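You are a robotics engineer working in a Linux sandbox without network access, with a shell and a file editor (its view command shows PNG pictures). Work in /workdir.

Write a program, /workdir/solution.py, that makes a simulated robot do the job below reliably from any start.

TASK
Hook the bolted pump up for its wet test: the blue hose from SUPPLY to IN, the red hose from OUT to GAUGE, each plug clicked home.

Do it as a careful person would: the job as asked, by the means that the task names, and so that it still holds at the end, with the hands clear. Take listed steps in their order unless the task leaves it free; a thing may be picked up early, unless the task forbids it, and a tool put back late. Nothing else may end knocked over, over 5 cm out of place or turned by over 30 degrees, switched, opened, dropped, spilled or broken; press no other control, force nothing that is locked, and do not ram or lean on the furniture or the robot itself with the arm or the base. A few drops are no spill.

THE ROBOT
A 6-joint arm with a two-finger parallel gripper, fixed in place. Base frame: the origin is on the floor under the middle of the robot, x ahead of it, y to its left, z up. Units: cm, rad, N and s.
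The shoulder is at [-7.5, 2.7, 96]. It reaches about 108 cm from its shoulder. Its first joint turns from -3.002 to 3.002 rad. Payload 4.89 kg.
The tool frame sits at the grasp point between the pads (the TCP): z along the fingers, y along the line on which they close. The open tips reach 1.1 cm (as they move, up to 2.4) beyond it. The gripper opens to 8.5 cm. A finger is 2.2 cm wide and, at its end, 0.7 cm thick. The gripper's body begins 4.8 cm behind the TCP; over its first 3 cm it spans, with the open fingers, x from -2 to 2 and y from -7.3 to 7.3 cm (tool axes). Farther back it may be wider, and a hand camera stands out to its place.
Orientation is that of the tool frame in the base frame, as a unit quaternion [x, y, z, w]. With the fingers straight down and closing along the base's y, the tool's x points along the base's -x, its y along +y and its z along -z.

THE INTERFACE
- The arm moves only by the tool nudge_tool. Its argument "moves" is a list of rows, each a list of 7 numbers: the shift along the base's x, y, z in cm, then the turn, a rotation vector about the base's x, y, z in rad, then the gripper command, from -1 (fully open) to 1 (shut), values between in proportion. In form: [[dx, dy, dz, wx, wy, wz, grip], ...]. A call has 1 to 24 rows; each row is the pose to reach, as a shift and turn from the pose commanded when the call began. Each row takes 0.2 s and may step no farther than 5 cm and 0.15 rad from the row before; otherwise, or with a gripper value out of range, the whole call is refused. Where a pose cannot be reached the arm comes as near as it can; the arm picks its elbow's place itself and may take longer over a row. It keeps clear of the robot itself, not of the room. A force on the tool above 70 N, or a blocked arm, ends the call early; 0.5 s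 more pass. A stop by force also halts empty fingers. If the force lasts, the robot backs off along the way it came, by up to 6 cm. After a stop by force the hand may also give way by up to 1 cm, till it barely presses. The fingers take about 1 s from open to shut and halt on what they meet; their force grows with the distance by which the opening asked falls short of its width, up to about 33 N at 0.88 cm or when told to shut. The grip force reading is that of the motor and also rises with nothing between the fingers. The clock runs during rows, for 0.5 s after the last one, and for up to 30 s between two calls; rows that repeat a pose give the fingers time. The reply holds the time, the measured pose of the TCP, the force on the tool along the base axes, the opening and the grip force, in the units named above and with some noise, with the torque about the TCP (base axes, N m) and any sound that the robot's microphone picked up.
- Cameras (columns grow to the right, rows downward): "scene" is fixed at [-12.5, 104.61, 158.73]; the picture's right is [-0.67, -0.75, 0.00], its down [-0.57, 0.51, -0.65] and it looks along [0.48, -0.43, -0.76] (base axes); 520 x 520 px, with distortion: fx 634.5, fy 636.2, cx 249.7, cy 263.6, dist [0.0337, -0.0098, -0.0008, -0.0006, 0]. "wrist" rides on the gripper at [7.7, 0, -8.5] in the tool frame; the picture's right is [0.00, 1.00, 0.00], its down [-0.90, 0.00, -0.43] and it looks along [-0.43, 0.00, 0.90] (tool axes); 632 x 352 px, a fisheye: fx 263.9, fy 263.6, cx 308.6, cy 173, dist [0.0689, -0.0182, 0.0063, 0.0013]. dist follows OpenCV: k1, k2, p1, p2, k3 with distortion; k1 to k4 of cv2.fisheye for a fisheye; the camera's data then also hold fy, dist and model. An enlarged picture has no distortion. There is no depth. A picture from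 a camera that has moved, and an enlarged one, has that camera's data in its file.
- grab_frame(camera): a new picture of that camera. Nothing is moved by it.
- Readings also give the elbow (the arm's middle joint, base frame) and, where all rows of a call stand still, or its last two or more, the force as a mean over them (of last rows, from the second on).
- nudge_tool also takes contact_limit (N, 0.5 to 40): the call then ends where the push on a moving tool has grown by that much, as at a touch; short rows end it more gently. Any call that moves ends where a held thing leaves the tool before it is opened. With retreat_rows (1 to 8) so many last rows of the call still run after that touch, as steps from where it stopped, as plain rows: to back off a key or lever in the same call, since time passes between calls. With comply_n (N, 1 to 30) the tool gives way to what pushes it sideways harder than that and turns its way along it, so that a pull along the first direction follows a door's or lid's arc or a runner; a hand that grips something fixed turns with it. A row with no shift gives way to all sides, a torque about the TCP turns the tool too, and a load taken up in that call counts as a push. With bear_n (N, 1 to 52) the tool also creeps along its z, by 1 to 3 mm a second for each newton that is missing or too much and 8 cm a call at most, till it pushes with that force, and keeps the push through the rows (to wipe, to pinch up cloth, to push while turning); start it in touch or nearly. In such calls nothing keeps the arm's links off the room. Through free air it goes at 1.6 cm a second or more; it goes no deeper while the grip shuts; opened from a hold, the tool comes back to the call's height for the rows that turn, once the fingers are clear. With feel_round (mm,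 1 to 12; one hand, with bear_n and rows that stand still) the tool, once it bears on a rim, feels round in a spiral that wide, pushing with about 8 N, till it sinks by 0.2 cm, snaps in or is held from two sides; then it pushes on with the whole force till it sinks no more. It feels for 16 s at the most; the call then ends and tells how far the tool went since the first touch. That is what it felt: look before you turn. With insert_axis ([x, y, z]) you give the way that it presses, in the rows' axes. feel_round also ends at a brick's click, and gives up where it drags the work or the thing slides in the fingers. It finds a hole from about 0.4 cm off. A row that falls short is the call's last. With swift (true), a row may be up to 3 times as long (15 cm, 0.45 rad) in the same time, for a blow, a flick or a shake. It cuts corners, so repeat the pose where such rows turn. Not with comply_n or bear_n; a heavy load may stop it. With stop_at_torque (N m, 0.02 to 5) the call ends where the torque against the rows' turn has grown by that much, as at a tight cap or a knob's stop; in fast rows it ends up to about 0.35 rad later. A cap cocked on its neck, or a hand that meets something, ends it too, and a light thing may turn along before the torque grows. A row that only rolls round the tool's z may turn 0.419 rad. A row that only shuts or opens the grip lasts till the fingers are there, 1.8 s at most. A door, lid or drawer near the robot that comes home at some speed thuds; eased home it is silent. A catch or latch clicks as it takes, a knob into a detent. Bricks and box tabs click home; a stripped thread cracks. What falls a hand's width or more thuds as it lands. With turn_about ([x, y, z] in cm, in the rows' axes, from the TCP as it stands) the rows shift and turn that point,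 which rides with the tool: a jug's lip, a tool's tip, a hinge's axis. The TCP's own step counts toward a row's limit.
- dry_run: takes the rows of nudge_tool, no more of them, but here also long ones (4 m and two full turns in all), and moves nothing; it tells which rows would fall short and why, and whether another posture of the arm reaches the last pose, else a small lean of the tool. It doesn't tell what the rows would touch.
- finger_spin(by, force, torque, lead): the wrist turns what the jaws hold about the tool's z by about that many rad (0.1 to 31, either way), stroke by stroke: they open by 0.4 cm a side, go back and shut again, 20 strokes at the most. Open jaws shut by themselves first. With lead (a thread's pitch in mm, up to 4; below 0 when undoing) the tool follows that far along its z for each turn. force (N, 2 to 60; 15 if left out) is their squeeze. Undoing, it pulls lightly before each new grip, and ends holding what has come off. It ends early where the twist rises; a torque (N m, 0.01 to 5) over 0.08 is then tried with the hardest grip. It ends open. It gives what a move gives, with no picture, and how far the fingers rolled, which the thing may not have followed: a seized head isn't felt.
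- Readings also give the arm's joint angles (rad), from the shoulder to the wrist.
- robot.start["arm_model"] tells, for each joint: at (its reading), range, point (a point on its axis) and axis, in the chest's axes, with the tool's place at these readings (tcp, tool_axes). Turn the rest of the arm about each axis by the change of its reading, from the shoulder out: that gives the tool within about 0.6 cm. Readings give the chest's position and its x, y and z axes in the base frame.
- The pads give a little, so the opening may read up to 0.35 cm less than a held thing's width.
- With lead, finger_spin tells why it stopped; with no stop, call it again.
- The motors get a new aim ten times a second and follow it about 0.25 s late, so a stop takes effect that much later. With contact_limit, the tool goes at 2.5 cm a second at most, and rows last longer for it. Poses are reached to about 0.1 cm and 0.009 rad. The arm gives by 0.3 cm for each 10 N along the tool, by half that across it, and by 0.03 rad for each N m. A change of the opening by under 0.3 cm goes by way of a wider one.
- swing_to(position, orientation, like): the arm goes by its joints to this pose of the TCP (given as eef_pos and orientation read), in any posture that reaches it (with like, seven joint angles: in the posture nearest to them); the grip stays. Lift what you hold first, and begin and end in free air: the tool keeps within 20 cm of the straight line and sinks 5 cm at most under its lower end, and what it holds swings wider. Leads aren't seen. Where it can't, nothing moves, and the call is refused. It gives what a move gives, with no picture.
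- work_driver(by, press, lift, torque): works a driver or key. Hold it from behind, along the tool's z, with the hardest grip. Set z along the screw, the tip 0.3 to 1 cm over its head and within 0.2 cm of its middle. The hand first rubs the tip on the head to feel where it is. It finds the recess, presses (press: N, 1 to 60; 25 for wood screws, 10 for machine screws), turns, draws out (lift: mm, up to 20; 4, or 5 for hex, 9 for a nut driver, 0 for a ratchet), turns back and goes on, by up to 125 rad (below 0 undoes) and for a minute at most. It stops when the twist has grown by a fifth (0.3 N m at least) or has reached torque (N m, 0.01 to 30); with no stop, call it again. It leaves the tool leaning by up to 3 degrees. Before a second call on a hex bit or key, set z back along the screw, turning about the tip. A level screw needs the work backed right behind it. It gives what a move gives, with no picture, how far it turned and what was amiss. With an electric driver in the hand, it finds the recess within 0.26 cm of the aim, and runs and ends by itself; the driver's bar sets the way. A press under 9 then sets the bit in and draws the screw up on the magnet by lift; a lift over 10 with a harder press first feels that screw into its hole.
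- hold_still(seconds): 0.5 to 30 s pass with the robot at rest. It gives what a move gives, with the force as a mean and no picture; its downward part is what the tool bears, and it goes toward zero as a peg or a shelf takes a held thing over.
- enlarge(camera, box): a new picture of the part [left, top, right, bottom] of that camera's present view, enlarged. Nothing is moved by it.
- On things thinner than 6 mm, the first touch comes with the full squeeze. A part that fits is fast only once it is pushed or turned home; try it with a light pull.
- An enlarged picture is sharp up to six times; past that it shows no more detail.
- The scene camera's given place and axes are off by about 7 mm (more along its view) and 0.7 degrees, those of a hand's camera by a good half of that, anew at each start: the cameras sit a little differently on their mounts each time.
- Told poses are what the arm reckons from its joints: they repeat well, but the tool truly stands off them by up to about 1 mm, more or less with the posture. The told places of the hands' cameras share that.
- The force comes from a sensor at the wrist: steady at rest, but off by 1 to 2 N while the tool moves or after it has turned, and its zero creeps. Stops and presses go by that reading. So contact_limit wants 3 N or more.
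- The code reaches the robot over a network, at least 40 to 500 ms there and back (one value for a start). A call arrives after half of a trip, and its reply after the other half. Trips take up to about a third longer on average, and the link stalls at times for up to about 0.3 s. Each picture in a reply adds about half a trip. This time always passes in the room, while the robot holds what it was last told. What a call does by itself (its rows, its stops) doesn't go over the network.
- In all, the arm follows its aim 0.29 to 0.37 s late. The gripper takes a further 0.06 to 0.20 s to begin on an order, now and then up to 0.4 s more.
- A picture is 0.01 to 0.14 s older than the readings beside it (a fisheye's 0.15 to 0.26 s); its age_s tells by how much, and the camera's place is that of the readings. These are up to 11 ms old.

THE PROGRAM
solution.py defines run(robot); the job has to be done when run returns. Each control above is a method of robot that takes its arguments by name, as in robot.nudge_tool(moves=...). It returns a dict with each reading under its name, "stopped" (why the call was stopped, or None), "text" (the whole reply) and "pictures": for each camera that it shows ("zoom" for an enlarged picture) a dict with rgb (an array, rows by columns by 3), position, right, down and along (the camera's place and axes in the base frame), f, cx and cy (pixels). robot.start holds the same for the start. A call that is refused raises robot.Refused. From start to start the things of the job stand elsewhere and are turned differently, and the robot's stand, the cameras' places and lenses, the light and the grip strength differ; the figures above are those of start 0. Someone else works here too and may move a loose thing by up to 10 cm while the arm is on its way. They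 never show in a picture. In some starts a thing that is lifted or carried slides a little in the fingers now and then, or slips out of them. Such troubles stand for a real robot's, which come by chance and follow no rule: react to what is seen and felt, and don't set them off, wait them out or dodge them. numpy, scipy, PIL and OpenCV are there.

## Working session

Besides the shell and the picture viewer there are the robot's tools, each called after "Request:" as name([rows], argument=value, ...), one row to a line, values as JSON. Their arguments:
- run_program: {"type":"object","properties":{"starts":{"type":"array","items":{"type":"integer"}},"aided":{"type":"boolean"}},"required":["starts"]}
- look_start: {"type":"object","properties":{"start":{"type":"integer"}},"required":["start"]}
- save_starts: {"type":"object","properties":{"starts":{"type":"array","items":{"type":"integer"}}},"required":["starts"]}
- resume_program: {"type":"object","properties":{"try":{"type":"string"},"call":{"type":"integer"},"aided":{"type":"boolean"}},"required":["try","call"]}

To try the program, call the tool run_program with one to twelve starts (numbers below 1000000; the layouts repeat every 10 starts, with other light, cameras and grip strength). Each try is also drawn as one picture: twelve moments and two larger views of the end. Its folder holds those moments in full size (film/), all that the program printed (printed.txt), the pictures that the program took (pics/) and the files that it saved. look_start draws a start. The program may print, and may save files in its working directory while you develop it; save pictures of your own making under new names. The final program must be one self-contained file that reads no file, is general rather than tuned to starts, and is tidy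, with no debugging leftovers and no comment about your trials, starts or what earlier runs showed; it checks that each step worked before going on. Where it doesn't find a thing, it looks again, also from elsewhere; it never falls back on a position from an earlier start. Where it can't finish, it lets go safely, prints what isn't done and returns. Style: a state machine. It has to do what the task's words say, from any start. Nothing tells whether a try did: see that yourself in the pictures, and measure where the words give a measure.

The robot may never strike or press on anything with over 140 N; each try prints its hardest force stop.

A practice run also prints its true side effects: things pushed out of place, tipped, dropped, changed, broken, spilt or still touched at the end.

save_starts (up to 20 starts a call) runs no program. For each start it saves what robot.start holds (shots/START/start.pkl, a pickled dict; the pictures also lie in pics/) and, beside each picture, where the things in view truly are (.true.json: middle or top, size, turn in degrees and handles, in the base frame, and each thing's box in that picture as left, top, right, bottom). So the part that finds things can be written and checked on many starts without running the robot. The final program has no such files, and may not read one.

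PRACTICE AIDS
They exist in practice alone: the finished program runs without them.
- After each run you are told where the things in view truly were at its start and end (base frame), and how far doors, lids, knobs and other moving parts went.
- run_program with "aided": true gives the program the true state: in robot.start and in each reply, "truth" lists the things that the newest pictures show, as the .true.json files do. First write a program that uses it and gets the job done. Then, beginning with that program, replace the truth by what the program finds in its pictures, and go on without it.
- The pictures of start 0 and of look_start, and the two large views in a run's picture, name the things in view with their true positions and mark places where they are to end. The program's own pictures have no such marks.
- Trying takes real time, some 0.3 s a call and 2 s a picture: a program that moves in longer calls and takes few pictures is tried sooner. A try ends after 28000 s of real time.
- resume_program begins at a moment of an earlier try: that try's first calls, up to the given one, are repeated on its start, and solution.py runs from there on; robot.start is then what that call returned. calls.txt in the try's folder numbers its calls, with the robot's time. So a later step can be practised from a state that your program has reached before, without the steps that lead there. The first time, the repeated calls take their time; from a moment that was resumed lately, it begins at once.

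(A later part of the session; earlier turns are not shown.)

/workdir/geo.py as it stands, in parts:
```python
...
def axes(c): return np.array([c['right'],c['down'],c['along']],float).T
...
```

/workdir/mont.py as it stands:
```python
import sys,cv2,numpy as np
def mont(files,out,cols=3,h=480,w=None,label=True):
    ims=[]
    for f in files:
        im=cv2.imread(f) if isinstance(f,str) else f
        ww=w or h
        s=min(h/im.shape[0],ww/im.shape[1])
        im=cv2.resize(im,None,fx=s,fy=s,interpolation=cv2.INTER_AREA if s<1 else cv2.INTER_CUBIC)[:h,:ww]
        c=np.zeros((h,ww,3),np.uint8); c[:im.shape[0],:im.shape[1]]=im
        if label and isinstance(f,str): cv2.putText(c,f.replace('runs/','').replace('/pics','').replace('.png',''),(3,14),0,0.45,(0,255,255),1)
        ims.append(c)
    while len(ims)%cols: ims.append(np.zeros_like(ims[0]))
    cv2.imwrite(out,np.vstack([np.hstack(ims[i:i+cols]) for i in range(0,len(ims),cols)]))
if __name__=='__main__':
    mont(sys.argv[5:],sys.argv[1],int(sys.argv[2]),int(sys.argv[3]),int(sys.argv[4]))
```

Request:
run_program(starts=[0,1,4,6,8,7])

```text
start 0: the program ran to its end; ended at 22 s after 18 calls; force stops 0; side effects: none; picture: runs/004_start0/film.png
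truly, at the start (base frame, cm): blue test hose middle [26.5, 46.8, 74.5]; blue hose plug middle [23.0, 57.8, 74.8], turned 7.0 degrees; blue hose plug middle [31.0, 57.5, 74.8], turned 8.0 degrees; red test hose middle [25.3, 88.4, 74.5]; red hose plug middle [23.4, 77.0, 74.8], turned 21.0 degrees; red hose plug middle [31.3, 78.5, 74.8], turned 21.0 degrees
truly, at the end (base frame, cm): blue test hose middle [26.5, 46.8, 74.5]; blue hose plug middle [23.0, 57.8, 74.8], turned 7.0 degrees; blue hose plug middle [31.0, 57.5, 74.8], turned 8.0 degrees; red test hose middle [25.3, 88.4, 74.5]; red hose plug middle [23.4, 77.0, 74.8], turned 21.0 degrees; red hose plug middle [31.3, 78.5, 74.8], turned 21.0 degrees
0.999943829034
[9.68, 70.65, 94.11] [0.766, 0.51, -0.162, -0.356] [1.068, 0.511, 0.0, 1.677, 2.246, 0.768, 3.06]
0.999943829034
[9.87, 70.53, 94.07] [0.77, 0.503, -0.169, -0.355] [1.065, 0.513, 0.0, 1.674, 2.229, 0.764, 3.065]
[10.09, 70.32, 94.17] [1.059, 0.51, 0.0, 1.674, 2.215, 0.763, 3.06] [ 7.67613772  0.03261871 -8.48860093] [-4.29988686e-01  8.01119019e-04  9.02843452e-01]
[10.28, 73.24, 94.22] [1.075, 0.572, 0.0, 1.573, 2.176, 0.754, 3.058] [ 7.67003655  0.03054342 -8.50827282] [-0.4300211   0.00145148  0.90283879]
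[10.49, 76.07, 94.18] [1.091, 0.634, 0.0, 1.478, 2.162, 0.747, 3.065] [ 7.67794763  0.02877496 -8.49342641] [-4.30190119e-01  4.42734738e-04  9.02770821e-01]
[10.65, 79.8, 94.17] [1.108, 0.712, 0.0, 1.358, 2.152, 0.73, 3.061] [ 7.63912599  0.05221199 -8.50077808] [-0.42923976 -0.00106358  0.90321107]
[10.66, 79.78, 94.16] [0.747, 0.524, -0.167, -0.374] [ 19.16  83.49 100.86] [-0.7501 -0.0452 -0.6598]
[10.66, 79.78, 94.17] [0.747, 0.524, -0.167, -0.374] [ 19.16  83.49 100.86] [-0.7501 -0.0452 -0.6598]
[10.66, 79.78, 94.16] [0.747, 0.524, -0.167, -0.374] [ 19.16  83.49 100.86] [-0.7501 -0.0452 -0.6598]

start 1: the program ran to its end; ended at 12 s after 10 calls; force stops 0; side effects: none; picture: runs/004_start1/film.png
truly, at the start (base frame, cm): blue test hose middle [34.0, 33.1, 74.5]; blue hose plug middle [27.3, 40.8, 74.8], turned 48.0 degrees; blue hose plug middle [33.8, 45.5, 74.8], turned 50.0 degrees; red test hose middle [22.1, 74.0, 74.5]; red hose plug middle [22.8, 62.5, 74.8], turned 34.0 degrees; red hose plug middle [30.1, 65.7, 74.8], turned 34.0 degrees
truly, at the end (base frame, cm): blue test hose middle [34.0, 33.1, 74.5]; blue hose plug middle [27.3, 40.8, 74.8], turned 48.0 degrees; blue hose plug middle [33.8, 45.5, 74.8], turned 50.0 degrees; red test hose middle [22.1, 74.0, 74.5]; red hose plug middle [22.8, 62.5, 74.8], turned 34.0 degrees; red hose plug middle [30.1, 65.7, 74.8], turned 34.0 degrees
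[35.97, 40.03, 105.96] [0.656, -0.003, 0.0, 1.787, 1.784, 1.571, 0.656] [ 7.69 -0.03 -8.47] [-4.297e-01 -4.000e-04  9.029e-01]
[35.97, 55.02, 105.96] [0.857, 0.3, 0.0, 1.436, 1.735, 1.571, 0.857] [ 7.68 -0.05 -8.45] [-4.300e-01 -5.000e-04  9.028e-01]
[35.95, 70.0, 105.96] [0.97, 0.586, 0.0, 1.038, 1.71, 1.511, 0.974] [ 7.70593725 -0.0629417  -8.46425835] [-4.31110216e-01  5.36689440e-04  9.02242303e-01]
[35.96, 79.97, 106.0] [1.026, 0.813, 0.0, 0.686, 1.67, 1.47, 1.035] [ 7.7114921  -0.02154071 -8.45382314] [-4.29625196e-01  2.12042471e-04  9.03017605e-01]
[35.96, 79.97, 106.0] [0.001, 0.995, 0.099, 0.001] [ 28.23  78.3  114.26] [ 0.4316  0.177  -0.8845]

start 4: the program ran to its end; ended at 12 s after 10 calls; force stops 0; side effects: none; picture: runs/004_start4/film.png
truly, at the start (base frame, cm): blue test hose middle [31.1, 32.8, 74.5]; blue hose plug middle [26.9, 43.6, 74.8], turned 11.0 degrees; blue hose plug middle [34.9, 43.8, 74.8], turned 12.0 degrees; red test hose middle [28.7, 77.5, 74.5]; red hose plug middle [23.6, 67.1, 74.8], turned 4.0 degrees; red hose plug middle [31.5, 66.2, 74.8], turned 4.0 degrees; piston middle [37.0, 2.4, 74.8], turned -90.0 degrees
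truly, at the end (base frame, cm): blue test hose middle [31.1, 32.8, 74.5]; blue hose plug middle [26.9, 43.6, 74.8], turned 11.0 degrees; blue hose plug middle [34.9, 43.8, 74.8], turned 12.0 degrees; red test hose middle [28.7, 77.5, 74.5]; red hose plug middle [23.6, 67.1, 74.8], turned 4.0 degrees; red hose plug middle [31.5, 66.2, 74.8], turned 4.0 degrees
[36.01, 40.0, 105.94] [0.656, -0.003, 0.0, 1.789, 1.785, 1.571, 0.656] [ 7.65  0.02 -8.46] [-4.306e-01  8.000e-04  9.025e-01]
[36.0, 55.01, 105.99] [0.855, 0.298, 0.0, 1.436, 1.737, 1.571, 0.855] [ 7.67  0.03 -8.44] [-4.307e-01  9.000e-04  9.025e-01]
[36.02, 70.02, 106.03] [0.97, 0.588, 0.0, 1.037, 1.709, 1.511, 0.974] [ 7.68916259  0.01342862 -8.46354526] [-4.29806794e-01  1.12391252e-04  9.02946691e-01]
[36.01, 80.0, 105.98] [1.025, 0.813, 0.0, 0.686, 1.672, 1.466, 1.035] [ 7.67520235  0.04328637 -8.42305142] [-0.43141393  0.0011743   0.90213288]
[36.01, 80.0, 105.97] [0.001, 0.995, 0.1, -0.001] [ 28.34  78.38 114.26] [ 0.4298  0.1798 -0.8848]

start 6: the program ran to its end; ended at 15 s after 10 calls; force stops 0; side effects: none; picture: runs/004_start6/film.png
truly, at the start (base frame, cm): blue test hose middle [37.1, 47.8, 74.5]; blue hose plug middle [31.5, 57.9, 74.8], turned 19.0 degrees; blue hose plug middle [39.4, 59.2, 74.8], turned 20.0 degrees; red test hose middle [36.2, 90.7, 74.5]; red hose plug middle [36.6, 79.1, 74.8], turned 32.0 degrees; red hose plug middle [44.0, 82.1, 74.8], turned 32.0 degrees; piston middle [47.0, 2.4, 74.8], turned -90.0 degrees
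truly, at the end (base frame, cm): blue test hose middle [37.1, 47.8, 74.5]; blue hose plug middle [31.5, 57.9, 74.8], turned 19.0 degrees; blue hose plug middle [39.4, 59.2, 74.8], turned 20.0 degrees; red test hose middle [36.2, 90.7, 74.5]; red hose plug middle [36.6, 79.1, 74.8], turned 32.0 degrees; red hose plug middle [44.0, 82.1, 74.8], turned 32.0 degrees
[35.98, 39.99, 106.01] [0.656, -0.003, 0.0, 1.787, 1.784, 1.571, 0.654] [ 7.66  0.05 -8.46] [-4.307e-01  8.000e-04  9.025e-01]
[35.96, 54.99, 105.96] [0.855, 0.298, 0.0, 1.438, 1.737, 1.571, 0.855] [ 7.66  0.01 -8.44] [-4.307e-01  7.000e-04  9.025e-01]
[36.01, 69.98, 106.0] [0.97, 0.586, 0.0, 1.04, 1.712, 1.513, 0.974] [ 7.69314798  0.05630517 -8.44517045] [-0.4302984  -0.00138306  0.90269568]
[35.97, 80.01, 106.01] [1.025, 0.813, 0.0, 0.686, 1.67, 1.464, 1.033] [ 7.69358795  0.0393973  -8.42000311] [-4.31692921e-01  7.53949735e-04  9.01978200e-01]
[35.97, 80.01, 106.01] [0.0, 0.995, 0.1, -0.002] [ 28.31  78.37 114.3 ] [ 0.4281  0.1803 -0.8856]

start 8: the program ran to its end; ended at 10 s after 10 calls; force stops 0; side effects: none; picture: runs/004_start8/film.png
truly, at the start (base frame, cm): blue test hose middle [46.6, 28.4, 74.5]; blue hose plug middle [41.4, 38.8, 74.8], turned 16.0 degrees; blue hose plug middle [49.4, 39.7, 74.8], turned 17.0 degrees; red test hose middle [39.2, 82.9, 74.5]; red hose plug middle [41.1, 71.4, 74.8], turned 40.0 degrees; red hose plug middle [48.1, 75.4, 74.8], turned 40.0 degrees
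truly, at the end (base frame, cm): blue test hose middle [46.6, 28.4, 74.5]; blue hose plug middle [41.4, 38.8, 74.8], turned 16.0 degrees; blue hose plug middle [49.4, 39.7, 74.8], turned 17.0 degrees; red test hose middle [39.2, 82.9, 74.5]; red hose plug middle [41.1, 71.4, 74.8], turned 40.0 degrees; red hose plug middle [48.1, 75.4, 74.8], turned 40.0 degrees
[36.03, 39.96, 105.97] [0.654, -0.003, 0.0, 1.789, 1.785, 1.571, 0.654] [ 7.74 -0.02 -8.47] [-0.4313  0.      0.9022]
[36.01, 55.04, 106.02] [0.855, 0.3, 0.0, 1.435, 1.735, 1.571, 0.855] [ 7.74 -0.03 -8.46] [-0.4312  0.      0.9022]
[35.96, 69.98, 105.97] [0.97, 0.586, 0.0, 1.042, 1.714, 1.513, 0.974] [ 7.71316271 -0.01129836 -8.44044983] [-4.30498601e-01  4.28653222e-04  9.02597557e-01]
[36.03, 79.95, 105.96] [1.026, 0.815, 0.0, 0.682, 1.667, 1.471, 1.035] [ 7.74153062  0.01648522 -8.47351355] [-0.43083039 -0.00112768  0.90239459]
[36.03, 79.95, 105.97] [0.001, 0.995, 0.098, 0.001] [ 28.27  78.33 114.26] [ 0.4329  0.174  -0.8844]

start 7: the program ran to its end; ended at 13 s after 10 calls; force stops 0; side effects: none; picture: runs/004_start7/film.png
truly, at the start (base frame, cm): blue test hose middle [42.1, 27.8, 74.5]; blue hose plug middle [36.3, 37.4, 74.8], turned 11.0 degrees; blue hose plug middle [44.0, 39.6, 74.8], turned 26.0 degrees; red test hose middle [33.6, 90.3, 74.5]; red hose plug middle [34.2, 78.7, 74.8], turned 33.0 degrees; red hose plug middle [41.6, 81.9, 74.8], turned 34.0 degrees
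truly, at the end (base frame, cm): blue test hose middle [42.1, 27.8, 74.5]; blue hose plug middle [36.3, 37.4, 74.8], turned 11.0 degrees; blue hose plug middle [44.0, 39.6, 74.8], turned 26.0 degrees; red test hose middle [33.6, 90.3, 74.5]; red hose plug middle [34.2, 78.7, 74.8], turned 33.0 degrees; red hose plug middle [41.6, 81.9, 74.8], turned 34.0 degrees
[36.04, 40.03, 106.01] [0.656, -0.002, 0.0, 1.785, 1.782, 1.571, 0.656] [ 7.72000000e+00 -6.92000308e-03 -8.46000308e+00] [-0.4301      0.0012054   0.90269939]
[35.96, 54.99, 106.02] [0.857, 0.3, 0.0, 1.435, 1.733, 1.571, 0.857] [ 7.72        0.01307996 -8.46004308] [-0.4299      0.0013058   0.90289919]
[35.99, 70.0, 105.95] [0.97, 0.588, 0.0, 1.037, 1.709, 1.513, 0.974] [ 7.74606973e+00  6.61028739e-03 -8.45705386e+00] [-4.30811584e-01  1.82933508e-05  9.02390912e-01]
[36.0, 79.95, 106.0] [1.025, 0.812, 0.0, 0.689, 1.674, 1.468, 1.035] [ 7.72833318e+00  1.51742055e-03 -8.42668167e+00] [-4.31219573e-01  4.24973351e-04  9.02242711e-01]
[36.0, 79.95, 105.99] [0.001, 0.995, 0.1, 0.0] [ 28.27  78.29 114.25] [ 0.4314  0.1789 -0.8842]
```

```bash
cd /workdir; ls runs; cat runs/004_start0/printed.txt; ls runs/004_start0/pics
```

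```text
002_start0
003_start0
004_start0
004_start1
004_start4
004_start6
004_start7
004_start8
0.999943829034
[9.68, 70.65, 94.11] [0.766, 0.51, -0.162, -0.356] [1.068, 0.511, 0.0, 1.677, 2.246, 0.768, 3.06]
0.999943829034
[9.87, 70.53, 94.07] [0.77, 0.503, -0.169, -0.355] [1.065, 0.513, 0.0, 1.674, 2.229, 0.764, 3.065]
[10.09, 70.32, 94.17] [1.059, 0.51, 0.0, 1.674, 2.215, 0.763, 3.06] [ 7.67613772  0.03261871 -8.48860093] [-4.29988686e-01  8.01119019e-04  9.02843452e-01]
[10.28, 73.24, 94.22] [1.075, 0.572, 0.0, 1.573, 2.176, 0.754, 3.058] [ 7.67003655  0.03054342 -8.50827282] [-0.4300211   0.00145148  0.90283879]
[10.49, 76.07, 94.18] [1.091, 0.634, 0.0, 1.478, 2.162, 0.747, 3.065] [ 7.67794763  0.02877496 -8.49342641] [-4.30190119e-01  4.42734738e-04  9.02770821e-01]
[10.65, 79.8, 94.17] [1.108, 0.712, 0.0, 1.358, 2.152, 0.73, 3.061] [ 7.63912599  0.05221199 -8.50077808] [-0.42923976 -0.00106358  0.90321107]
[10.66, 79.78, 94.16] [0.747, 0.524, -0.167, -0.374] [ 19.16  83.49 100.86] [-0.7501 -0.0452 -0.6598]
[10.66, 79.78, 94.17] [0.747, 0.524, -0.167, -0.374] [ 19.16  83.49 100.86] [-0.7501 -0.0452 -0.6598]
[10.66, 79.78, 94.16] [0.747, 0.524, -0.167, -0.374] [ 19.16  83.49 100.86] [-0.7501 -0.0452 -0.6598]
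000_scene.json
000_scene.png
000_wrist.json
000_wrist.png
002_zoom.json
002_zoom.png
005_zoom.json
005_zoom.png
007_zoom.json
007_zoom.png
009_zoom.json
009_zoom.png
012_zoom.json
012_zoom.png
014_zoom.json
014_zoom.png
016_wrist.json
016_wrist.png
019_wrist.json
019_wrist.png
021_wrist.json
021_wrist.png
```

```bash
cd /workdir; python3 mont.py v/m.png 3 420 530 runs/004_start0/pics/002_zoom.png $(ls runs/004_start1/pics/*zoom.png | sed -n '1p;4p') $(ls runs/004_start4/pics/*zoom.png | sed -n '1p;4p') $(ls runs/004_start6/pics/*zoom.png | sed -n '1p;4p') $(ls runs/004_start8/pics/*zoom.png | sed -n '1p;4p')
```

```text
(no output)
```

View /workdir/v/m.png

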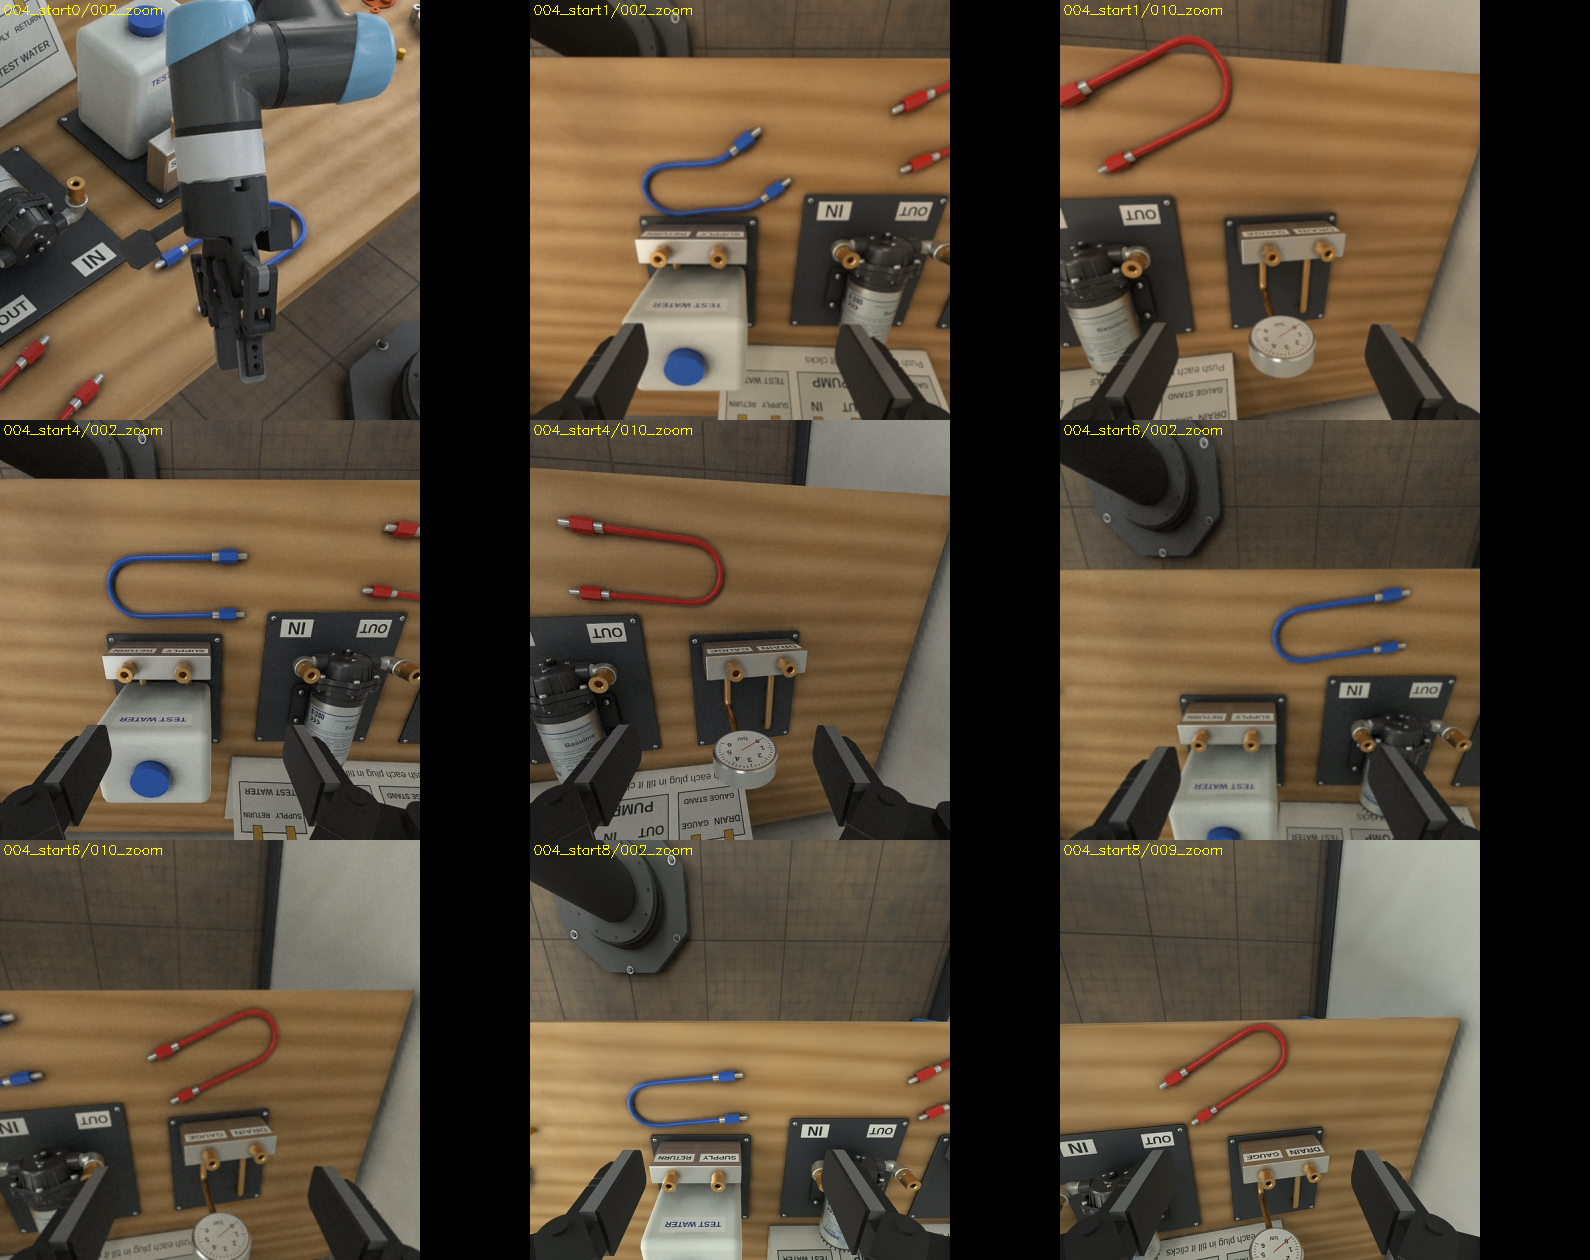

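```bash
cd /workdir; mkdir -p src; cat > src/a_head.py <<'E'
"""Hook the pump up for its wet test: blue hose SUPPLY to IN, red hose OUT to GAUGE.

Units are cm, rad, N and s.  A pose is a pair (position, rotation matrix) in the base frame.
"""
import itertools
from collections import Counter, namedtuple

import cv2
import numpy as np
from scipy import ndimage
from scipy.optimize import least_squares
from scipy.spatial.transform import Rotation

UP = np.array([0.0, 0.0, 1.0])

# The job, and the sockets from right to left as the hook-up chart draws them.
STEPS = (("blue", "SUPPLY"), ("blue", "IN"), ("red", "OUT"), ("red", "GAUGE"))
SOCKET_NAMES = ("RETURN", "SUPPLY", "IN", "OUT", "GAUGE", "DRAIN")

# Sizes of the parts.
USUAL_BENCH_HEIGHT = 74.0       # only aims the first pictures; the height is then measured
SOCKET_HEIGHT = 11.6            # rim above the bench
SOCKET_RADIUS = 1.1
MANIFOLD_SPAN, PUMP_SPAN = 8.0, 13.5
HEX_HALF, HEX_RADIUS = 1.35, 0.924
NOSE_END, NOSE_RADIUS = 2.6, 0.4            # lengths count from the middle of the hexagon
FERRULE_END, FERRULE_RADIUS = -2.4, 0.575
HOSE_RADIUS = 0.4

# The hand, in tool axes.
FULL_OPENING = 8.5
FINGER_HALF_WIDTH = 1.1


# ---------------------------------------------------------------- geometry

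def unit(v):
    v = np.asarray(v, float)
    return v / np.maximum(np.linalg.norm(v, axis=-1, keepdims=True), 1e-12)


def length(v):
    return np.linalg.norm(v, axis=-1)


def turn(rotvec):
    return Rotation.from_rotvec(rotvec).as_matrix()


def turn_between(start, end):
    return Rotation.from_matrix(end @ start.T).as_rotvec()


def swing(a, b):
    """The shortest rotation that takes the unit vector a to b."""
    axis = np.cross(a, b)
    return turn(unit(axis) * np.arctan2(length(axis), a @ b))


def angle(a, b):
    return np.arccos(np.clip(unit(a) @ unit(b), -1, 1))


def heading(azimuth, dip=0.0):
    """The unit vector with this compass direction that points down by dip."""
    return np.array([np.cos(azimuth) * np.cos(dip), np.sin(azimuth) * np.cos(dip), -np.sin(dip)])


def azimuth_of(v):
    return np.arctan2(v[1], v[0])


def wrap(a):
    return (a + np.pi) % (2 * np.pi) - np.pi


def frame(z, towards_x):
    """A rotation matrix with this z axis whose x axis leans as near to towards_x as it can."""
    z = unit(z)
    y = unit(np.cross(z, towards_x))
    return np.column_stack([np.cross(y, z), y, z])


def line(start, end, step, turn_step=0.12):
    """Poses along the straight way from start to end, without the start."""
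    shift, rotvec = end[0] - start[0], turn_between(start[1], end[1])
    n = max(1, int(np.ceil(max(length(shift) / step, length(rotvec) / turn_step))))
    return [(start[0] + shift * k / n, turn(rotvec * k / n) @ start[1]) for k in range(1, n + 1)]


E
cat > src/b_view.py <<'E'
# ---------------------------------------------------------------- pictures

class View:
    """An enlarged (distortion-free) picture with the pose of its camera."""

    def __init__(self, picture, mount_error=np.zeros(6)):
        self.rgb = np.asarray(picture["rgb"], np.float32)
        self.f = picture["f"]
        self.centre = np.array([picture["cx"], picture["cy"]])
        self.told_position = np.array(picture["position"], float)
        self.told_axes = frame(picture["along"], picture["right"])
        self.correct(mount_error)

    def correct(self, mount_error):
        """Allow for the shift and turn (camera axes) by which the camera sits off its told place."""
        self.position = self.told_position + self.told_axes @ mount_error[:3]
        self.axes = self.told_axes @ turn(mount_error[3:])

    def depth(self, points):
        return (points - self.position) @ self.axes[:, 2]

    def project(self, points):
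        local = (points - self.position) @ self.axes
        return self.centre + self.f * local[..., :2] / np.maximum(local[..., 2:], 1e-3)

    def rays(self, pixels):
        flat = (np.asarray(pixels, float) - self.centre) / self.f
        return unit(flat @ self.axes[:, :2].T + self.axes[:, 2])

    def on_level(self, pixels, z):
        rays = self.rays(pixels)
        return self.position + rays * (z - self.position[2]) / np.minimum(rays[..., 2:], -1e-3)

    def contains(self, pixels, margin=0.0):
        size = np.array(self.rgb.shape[1::-1]) - 1
        return np.all((pixels >= margin) & (pixels <= size - margin), axis=-1)


def sample(image, pixels):
    """Values of an image at an array of (column, row) places; zero outside it."""
    grid = np.clip(pixels, -1e4, 1e4).astype(np.float32).reshape(pixels.shape[0], -1, 2)
    values = cv2.remap(image, grid, None, cv2.INTER_LINEAR, borderMode=cv2.BORDER_CONSTANT)
    return values.reshape(pixels.shape[:-1] + image.shape[2:])


def blur(image, sigma):
    return cv2.GaussianBlur(image, (0, 0), sigma)


def peaks(score, threshold, size):
    """(column, row) of the local maxima of a score image, best first."""
    top = (score > threshold) & (score == ndimage.maximum_filter(score, size))
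    spots = cv2.connectedComponentsWithStats(top.astype(np.uint8))[3][1:]
    return sorted(spots, key=lambda s: -score[int(round(s[1])), int(round(s[0]))])


def meeting_point(origins, rays):
    """The point nearest to all rays, and by how much each ray misses it."""
    across = np.eye(3) - rays[:, :, None] * rays[:, None, :]
    point = np.linalg.lstsq(across.sum(0), np.einsum("nij,nj->i", across, origins), rcond=None)[0]
    return point, length(np.cross(point - origins, rays))


E
cat > src/c_sockets.py <<'E'
# ---------------------------------------------------------------- finding the sockets

def circle(count):
    angles = np.arange(count) * 2 * np.pi / count
    return np.column_stack([np.cos(angles), np.sin(angles), np.zeros(count)])


def socket_rays(view, z):
    """Rays to whatever looks like a level brass ring round a dark bore at about the height z."""
    per_cm, half = 12, 42
    corner = view.on_level(view.centre, z) - [half, half, 0]
    steps = np.arange(2 * half * per_cm) / per_cm
    level = corner + np.stack(np.broadcast_arrays(steps[None, :], steps[:, None], 0.0), axis=-1)
    plan = blur(sample(view.rgb, view.project(level)), 0.7)
    red = plan[..., 0]
    warmth = (red - plan[..., 2]) / (red + 10)
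    ring = np.zeros((2 * per_cm + 1,) * 2, np.uint8)
    cv2.circle(ring, (per_cm, per_cm), round(0.8 * per_cm), 1)
    dimmest = cv2.erode(red, ring)
    score = (dimmest - blur(red, 1.2)) / (dimmest + 20)
    score[cv2.erode(warmth, ring) < 0.2] = 0
    return [unit(corner + np.append(spot, 0) / per_cm - view.position)
            for spot in peaks(score, 0.2, 2 * per_cm)[:12]]


def socket_candidates(sightings, z):
    """Places near the height z where rays of several pictures meet, with the count of those rays."""
    if len(sightings) < 2:
        return []
    origins, rays = map(np.array, zip(*sightings))
    found = []
    for i, j in itertools.combinations(range(len(rays)), 2):
        if length(origins[i] - origins[j]) < 4:
            continue
        point, miss = meeting_point(origins[[i, j]], rays[[i, j]])
        if miss.max() < 0.4 and abs(point[2] - z) < 6:
            agree = length(np.cross(point - origins, rays)) < 0.5
            found.append((meeting_point(origins[agree], rays[agree])[0], agree.sum()))
    distinct = []
    for point, votes in sorted(found, key=lambda f: -f[1]):
        if all(length(point - other) > 1.5 for other, _ in distinct):
            distinct.append((point, votes))
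    return distinct


def socket_row(candidates):
    """Name the six sockets: three pairs (tank, pump, gauge stand) side by side at one height."""
    def pairs(span):
        return [(a, b) for a, b in itertools.permutations(candidates, 2)
                if np.cross(a[0], b[0])[2] > 0 and abs(length(b[0] - a[0]) - span) < 0.8]

    best, best_votes = None, 0
    for tank, pump, stand in itertools.product(pairs(MANIFOLD_SPAN), pairs(PUMP_SPAN), pairs(MANIFOLD_SPAN)):
        points, votes = map(np.array, zip(*tank, *pump, *stand))
        gaps = np.diff(points, axis=0)
        in_line = np.all(unit(gaps) @ unit(gaps[2]) > 0.85)
        side_by_side = all(11 < length(gap) < 26 for gap in gaps[1::2])
        if in_line and side_by_side and np.ptp(points[:, 2]) < 2 and votes.sum() > best_votes:
            best, best_votes = dict(zip(SOCKET_NAMES, points)), votes.sum()
    return best


E
cat > devlib.py <<'E'
import json,cv2,numpy as np,glob,pickle
exec(''.join(open(f).read() for f in sorted(glob.glob('/workdir/src/*.py'))))
np.set_printoptions(precision=2,suppress=True,linewidth=160)
def load(f,err=np.zeros(6)):
    c=json.load(open(f[:-4]+'.json'));c['rgb']=cv2.imread(f)[:,:,::-1].copy()
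    return View(c,err)
def bgr(v): return np.ascontiguousarray(v.rgb[:,:,::-1]).astype(np.uint8)
from mont import mont
E
cat > t1.py <<'E'
from devlib import *
import time
for s in (1,4,6,7,8):
    S=[];t=time.time()
    for f in sorted(glob.glob(f'runs/004_start{s}/pics/*zoom.png')):
        v=load(f);r=socket_rays(v,85.6);S+=[(v.position,x) for x in r];print(len(r),end=' ')
    c=socket_candidates(S,85.6);print(time.time()-t)
    print(sorted(c,key=lambda c:c[0][1])); print(socket_row(c) is not None)
E
python3 t1.py | sed 's/np.int64//g;s/array//g'
```

```text
3 4 4 3 0.7343363761901855
[(([40.64, 29.83, 85.37]), (2)), (([40.6 , 37.5 , 85.68]), (2)), (([40.63, 54.2 , 85.65]), (3)), (([40.56, 67.94, 85.78]), (3)), (([40.7 , 84.73, 85.52]), (2)), (([40.66, 92.17, 85.71]), (2))]
True
3 4 4 3 0.7712662220001221
[(([40.54, 29.28, 84.6 ]), (2)), (([40.48, 36.87, 84.76]), (2)), (([40.61, 53.53, 84.38]), (3)), (([40.68, 67.29, 84.36]), (3)), (([40.7 , 84.21, 84.3 ]), (2)), (([40.67, 91.75, 84.38]), (2))]
True
4 4 4 2 0.7718234062194824
[(([51.06, 30.  , 85.67]), (2)), (([50.97, 37.57, 85.67]), (2)), (([50.9 , 54.38, 85.79]), (3)), (([50.84, 68.12, 85.82]), (3)), (([50.82, 84.75, 85.83]), (2)), (([50.82, 92.35, 85.84]), (2))]
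True
3 3 3 2 0.7880077362060547
[(([51.38, 29.65, 83.75]), (2)), (([51.15, 68.11, 84.07]), (2)), (([51.22, 84.89, 83.94]), (3)), (([51.32, 92.58, 83.86]), (2))]
False
3 4 2 2 0.7332353591918945
[(([55.42, 29.27, 85.14]), (2)), (([55.85, 67.31, 84.62]), (3)), (([55.83, 84.18, 84.57]), (3))]
False
```

```bash
cd /workdir; sed -i 's/MANIFOLD_SPAN, PUMP_SPAN = 8.0, 13.5/MANIFOLD_SPAN, PUMP_SPAN = 7.6, 13.7/' src/a_head.py
cat > src/e_world.py <<'E'
# ---------------------------------------------------------------- the bench and the arm as models

# Boxes (from, to) of each unit about the middle of its two sockets: backward, to the left, up from the bench.
MANIFOLD_BOXES = [((-3.0, -8.0, 0), (15.5, 8.0, 0.7)), ((-1.5, -6.8, 0), (1.5, 6.8, 8.8))]
TANK_BOXES = MANIFOLD_BOXES + [((3.0, -6.2, 0), (14.5, 6.2, 18.0)), ((6.5, -2.2, 0), (11.0, 2.2, 20.0))]
STAND_BOXES = MANIFOLD_BOXES + [((0.0, -4.5, 0), (12.0, 4.5, 5.0)), ((8.0, -4.5, 0), (9.5, -3.1, 17.0)),
                                ((6.5, -7.2, 15.0), (11.0, -0.4, 22.5))]
PUMP_BOXES = [((-7.2, -10.0, 0), (13.0, 10.0, 0.7)), ((-3.0, -4.5, 0), (13.0, 4.5, 10.0)),
              ((-1.4, -8.3, 3.5), (1.4, 8.3, 9.0))]


class Bench:
    """The sockets, and the fixed things round them as boxes."""

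    def __init__(self, sockets):
        self.sockets = sockets
        self.top = np.mean([p[2] for p in sockets.values()]) - SOCKET_HEIGHT
        self.left = unit((sockets["GAUGE"] - sockets["SUPPLY"]) * [1, 1, 0])
        self.back = np.cross(self.left, UP)
        self.middle = np.append((sockets["IN"] + sockets["OUT"])[:2] / 2, self.top)
        boxes = []
        for k, unit_boxes in enumerate((TANK_BOXES, PUMP_BOXES, STAND_BOXES)):
            a, b = (sockets[name] for name in SOCKET_NAMES[2 * k:2 * k + 2])
            axes = frame(UP, np.cross(b - a, UP))
            origin = np.append((a + b)[:2] / 2, self.top)
            for low, high in np.array(unit_boxes):
                boxes.append((origin + axes @ (low + high) / 2, axes, (high - low) / 2))
            boxes += [(p - 1.5 * UP, axes, np.array([1.0, 1.0, 1.5])) for p in (a, b)]
        self.boxes = boxes

    def distance(self, points):
        """From each point to the nearest fixed surface; below zero inside."""
        nearest = points[..., 2] - self.top
        for centre, axes, half in self.boxes:
            beyond = np.abs((points - centre) @ axes) - half
            nearest = np.minimum(nearest, length(np.maximum(beyond, 0)) + np.minimum(beyond.max(-1), 0))
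        return nearest

    def hides(self, point, eye, skip=2.0):
        sight = point + unit(eye - point) * np.arange(skip, length(eye - point), 0.7)[:, None]
        return bool(np.any(self.distance(sight) < 0))


E
cat > t2.py <<'E'
from devlib import *
def draw_bench(v,B,im=None):
    im=bgr(v) if im is None else im
    for c,A,h in B.boxes:
        S=np.array(list(itertools.product((-1,1),repeat=3)));P=c+(S*h)@A.T
        if v.depth(P).min()<3: continue
        U=v.project(P)
        for i,j in itertools.combinations(range(8),2):
            if (S[i]!=S[j]).sum()==1: cv2.line(im,tuple((U[i]*16).astype(int)),tuple((U[j]*16).astype(int)),(0,255,0),1,cv2.LINE_AA,4)
    return im
if __name__=='__main__':
    S=[];V=[load(f) for f in sorted(glob.glob(f'runs/004_start1/pics/*zoom.png'))]
    for v in V: S+=[(v.position,x) for x in socket_rays(v,85.6)]
    B=Bench(socket_row(socket_candidates(S,85.6)))
    mont([draw_bench(v,B)[260:,60:580] for v in V],'v/m.png',2,560,780)
E
python3 t2.py
```

```text
(no output)
```

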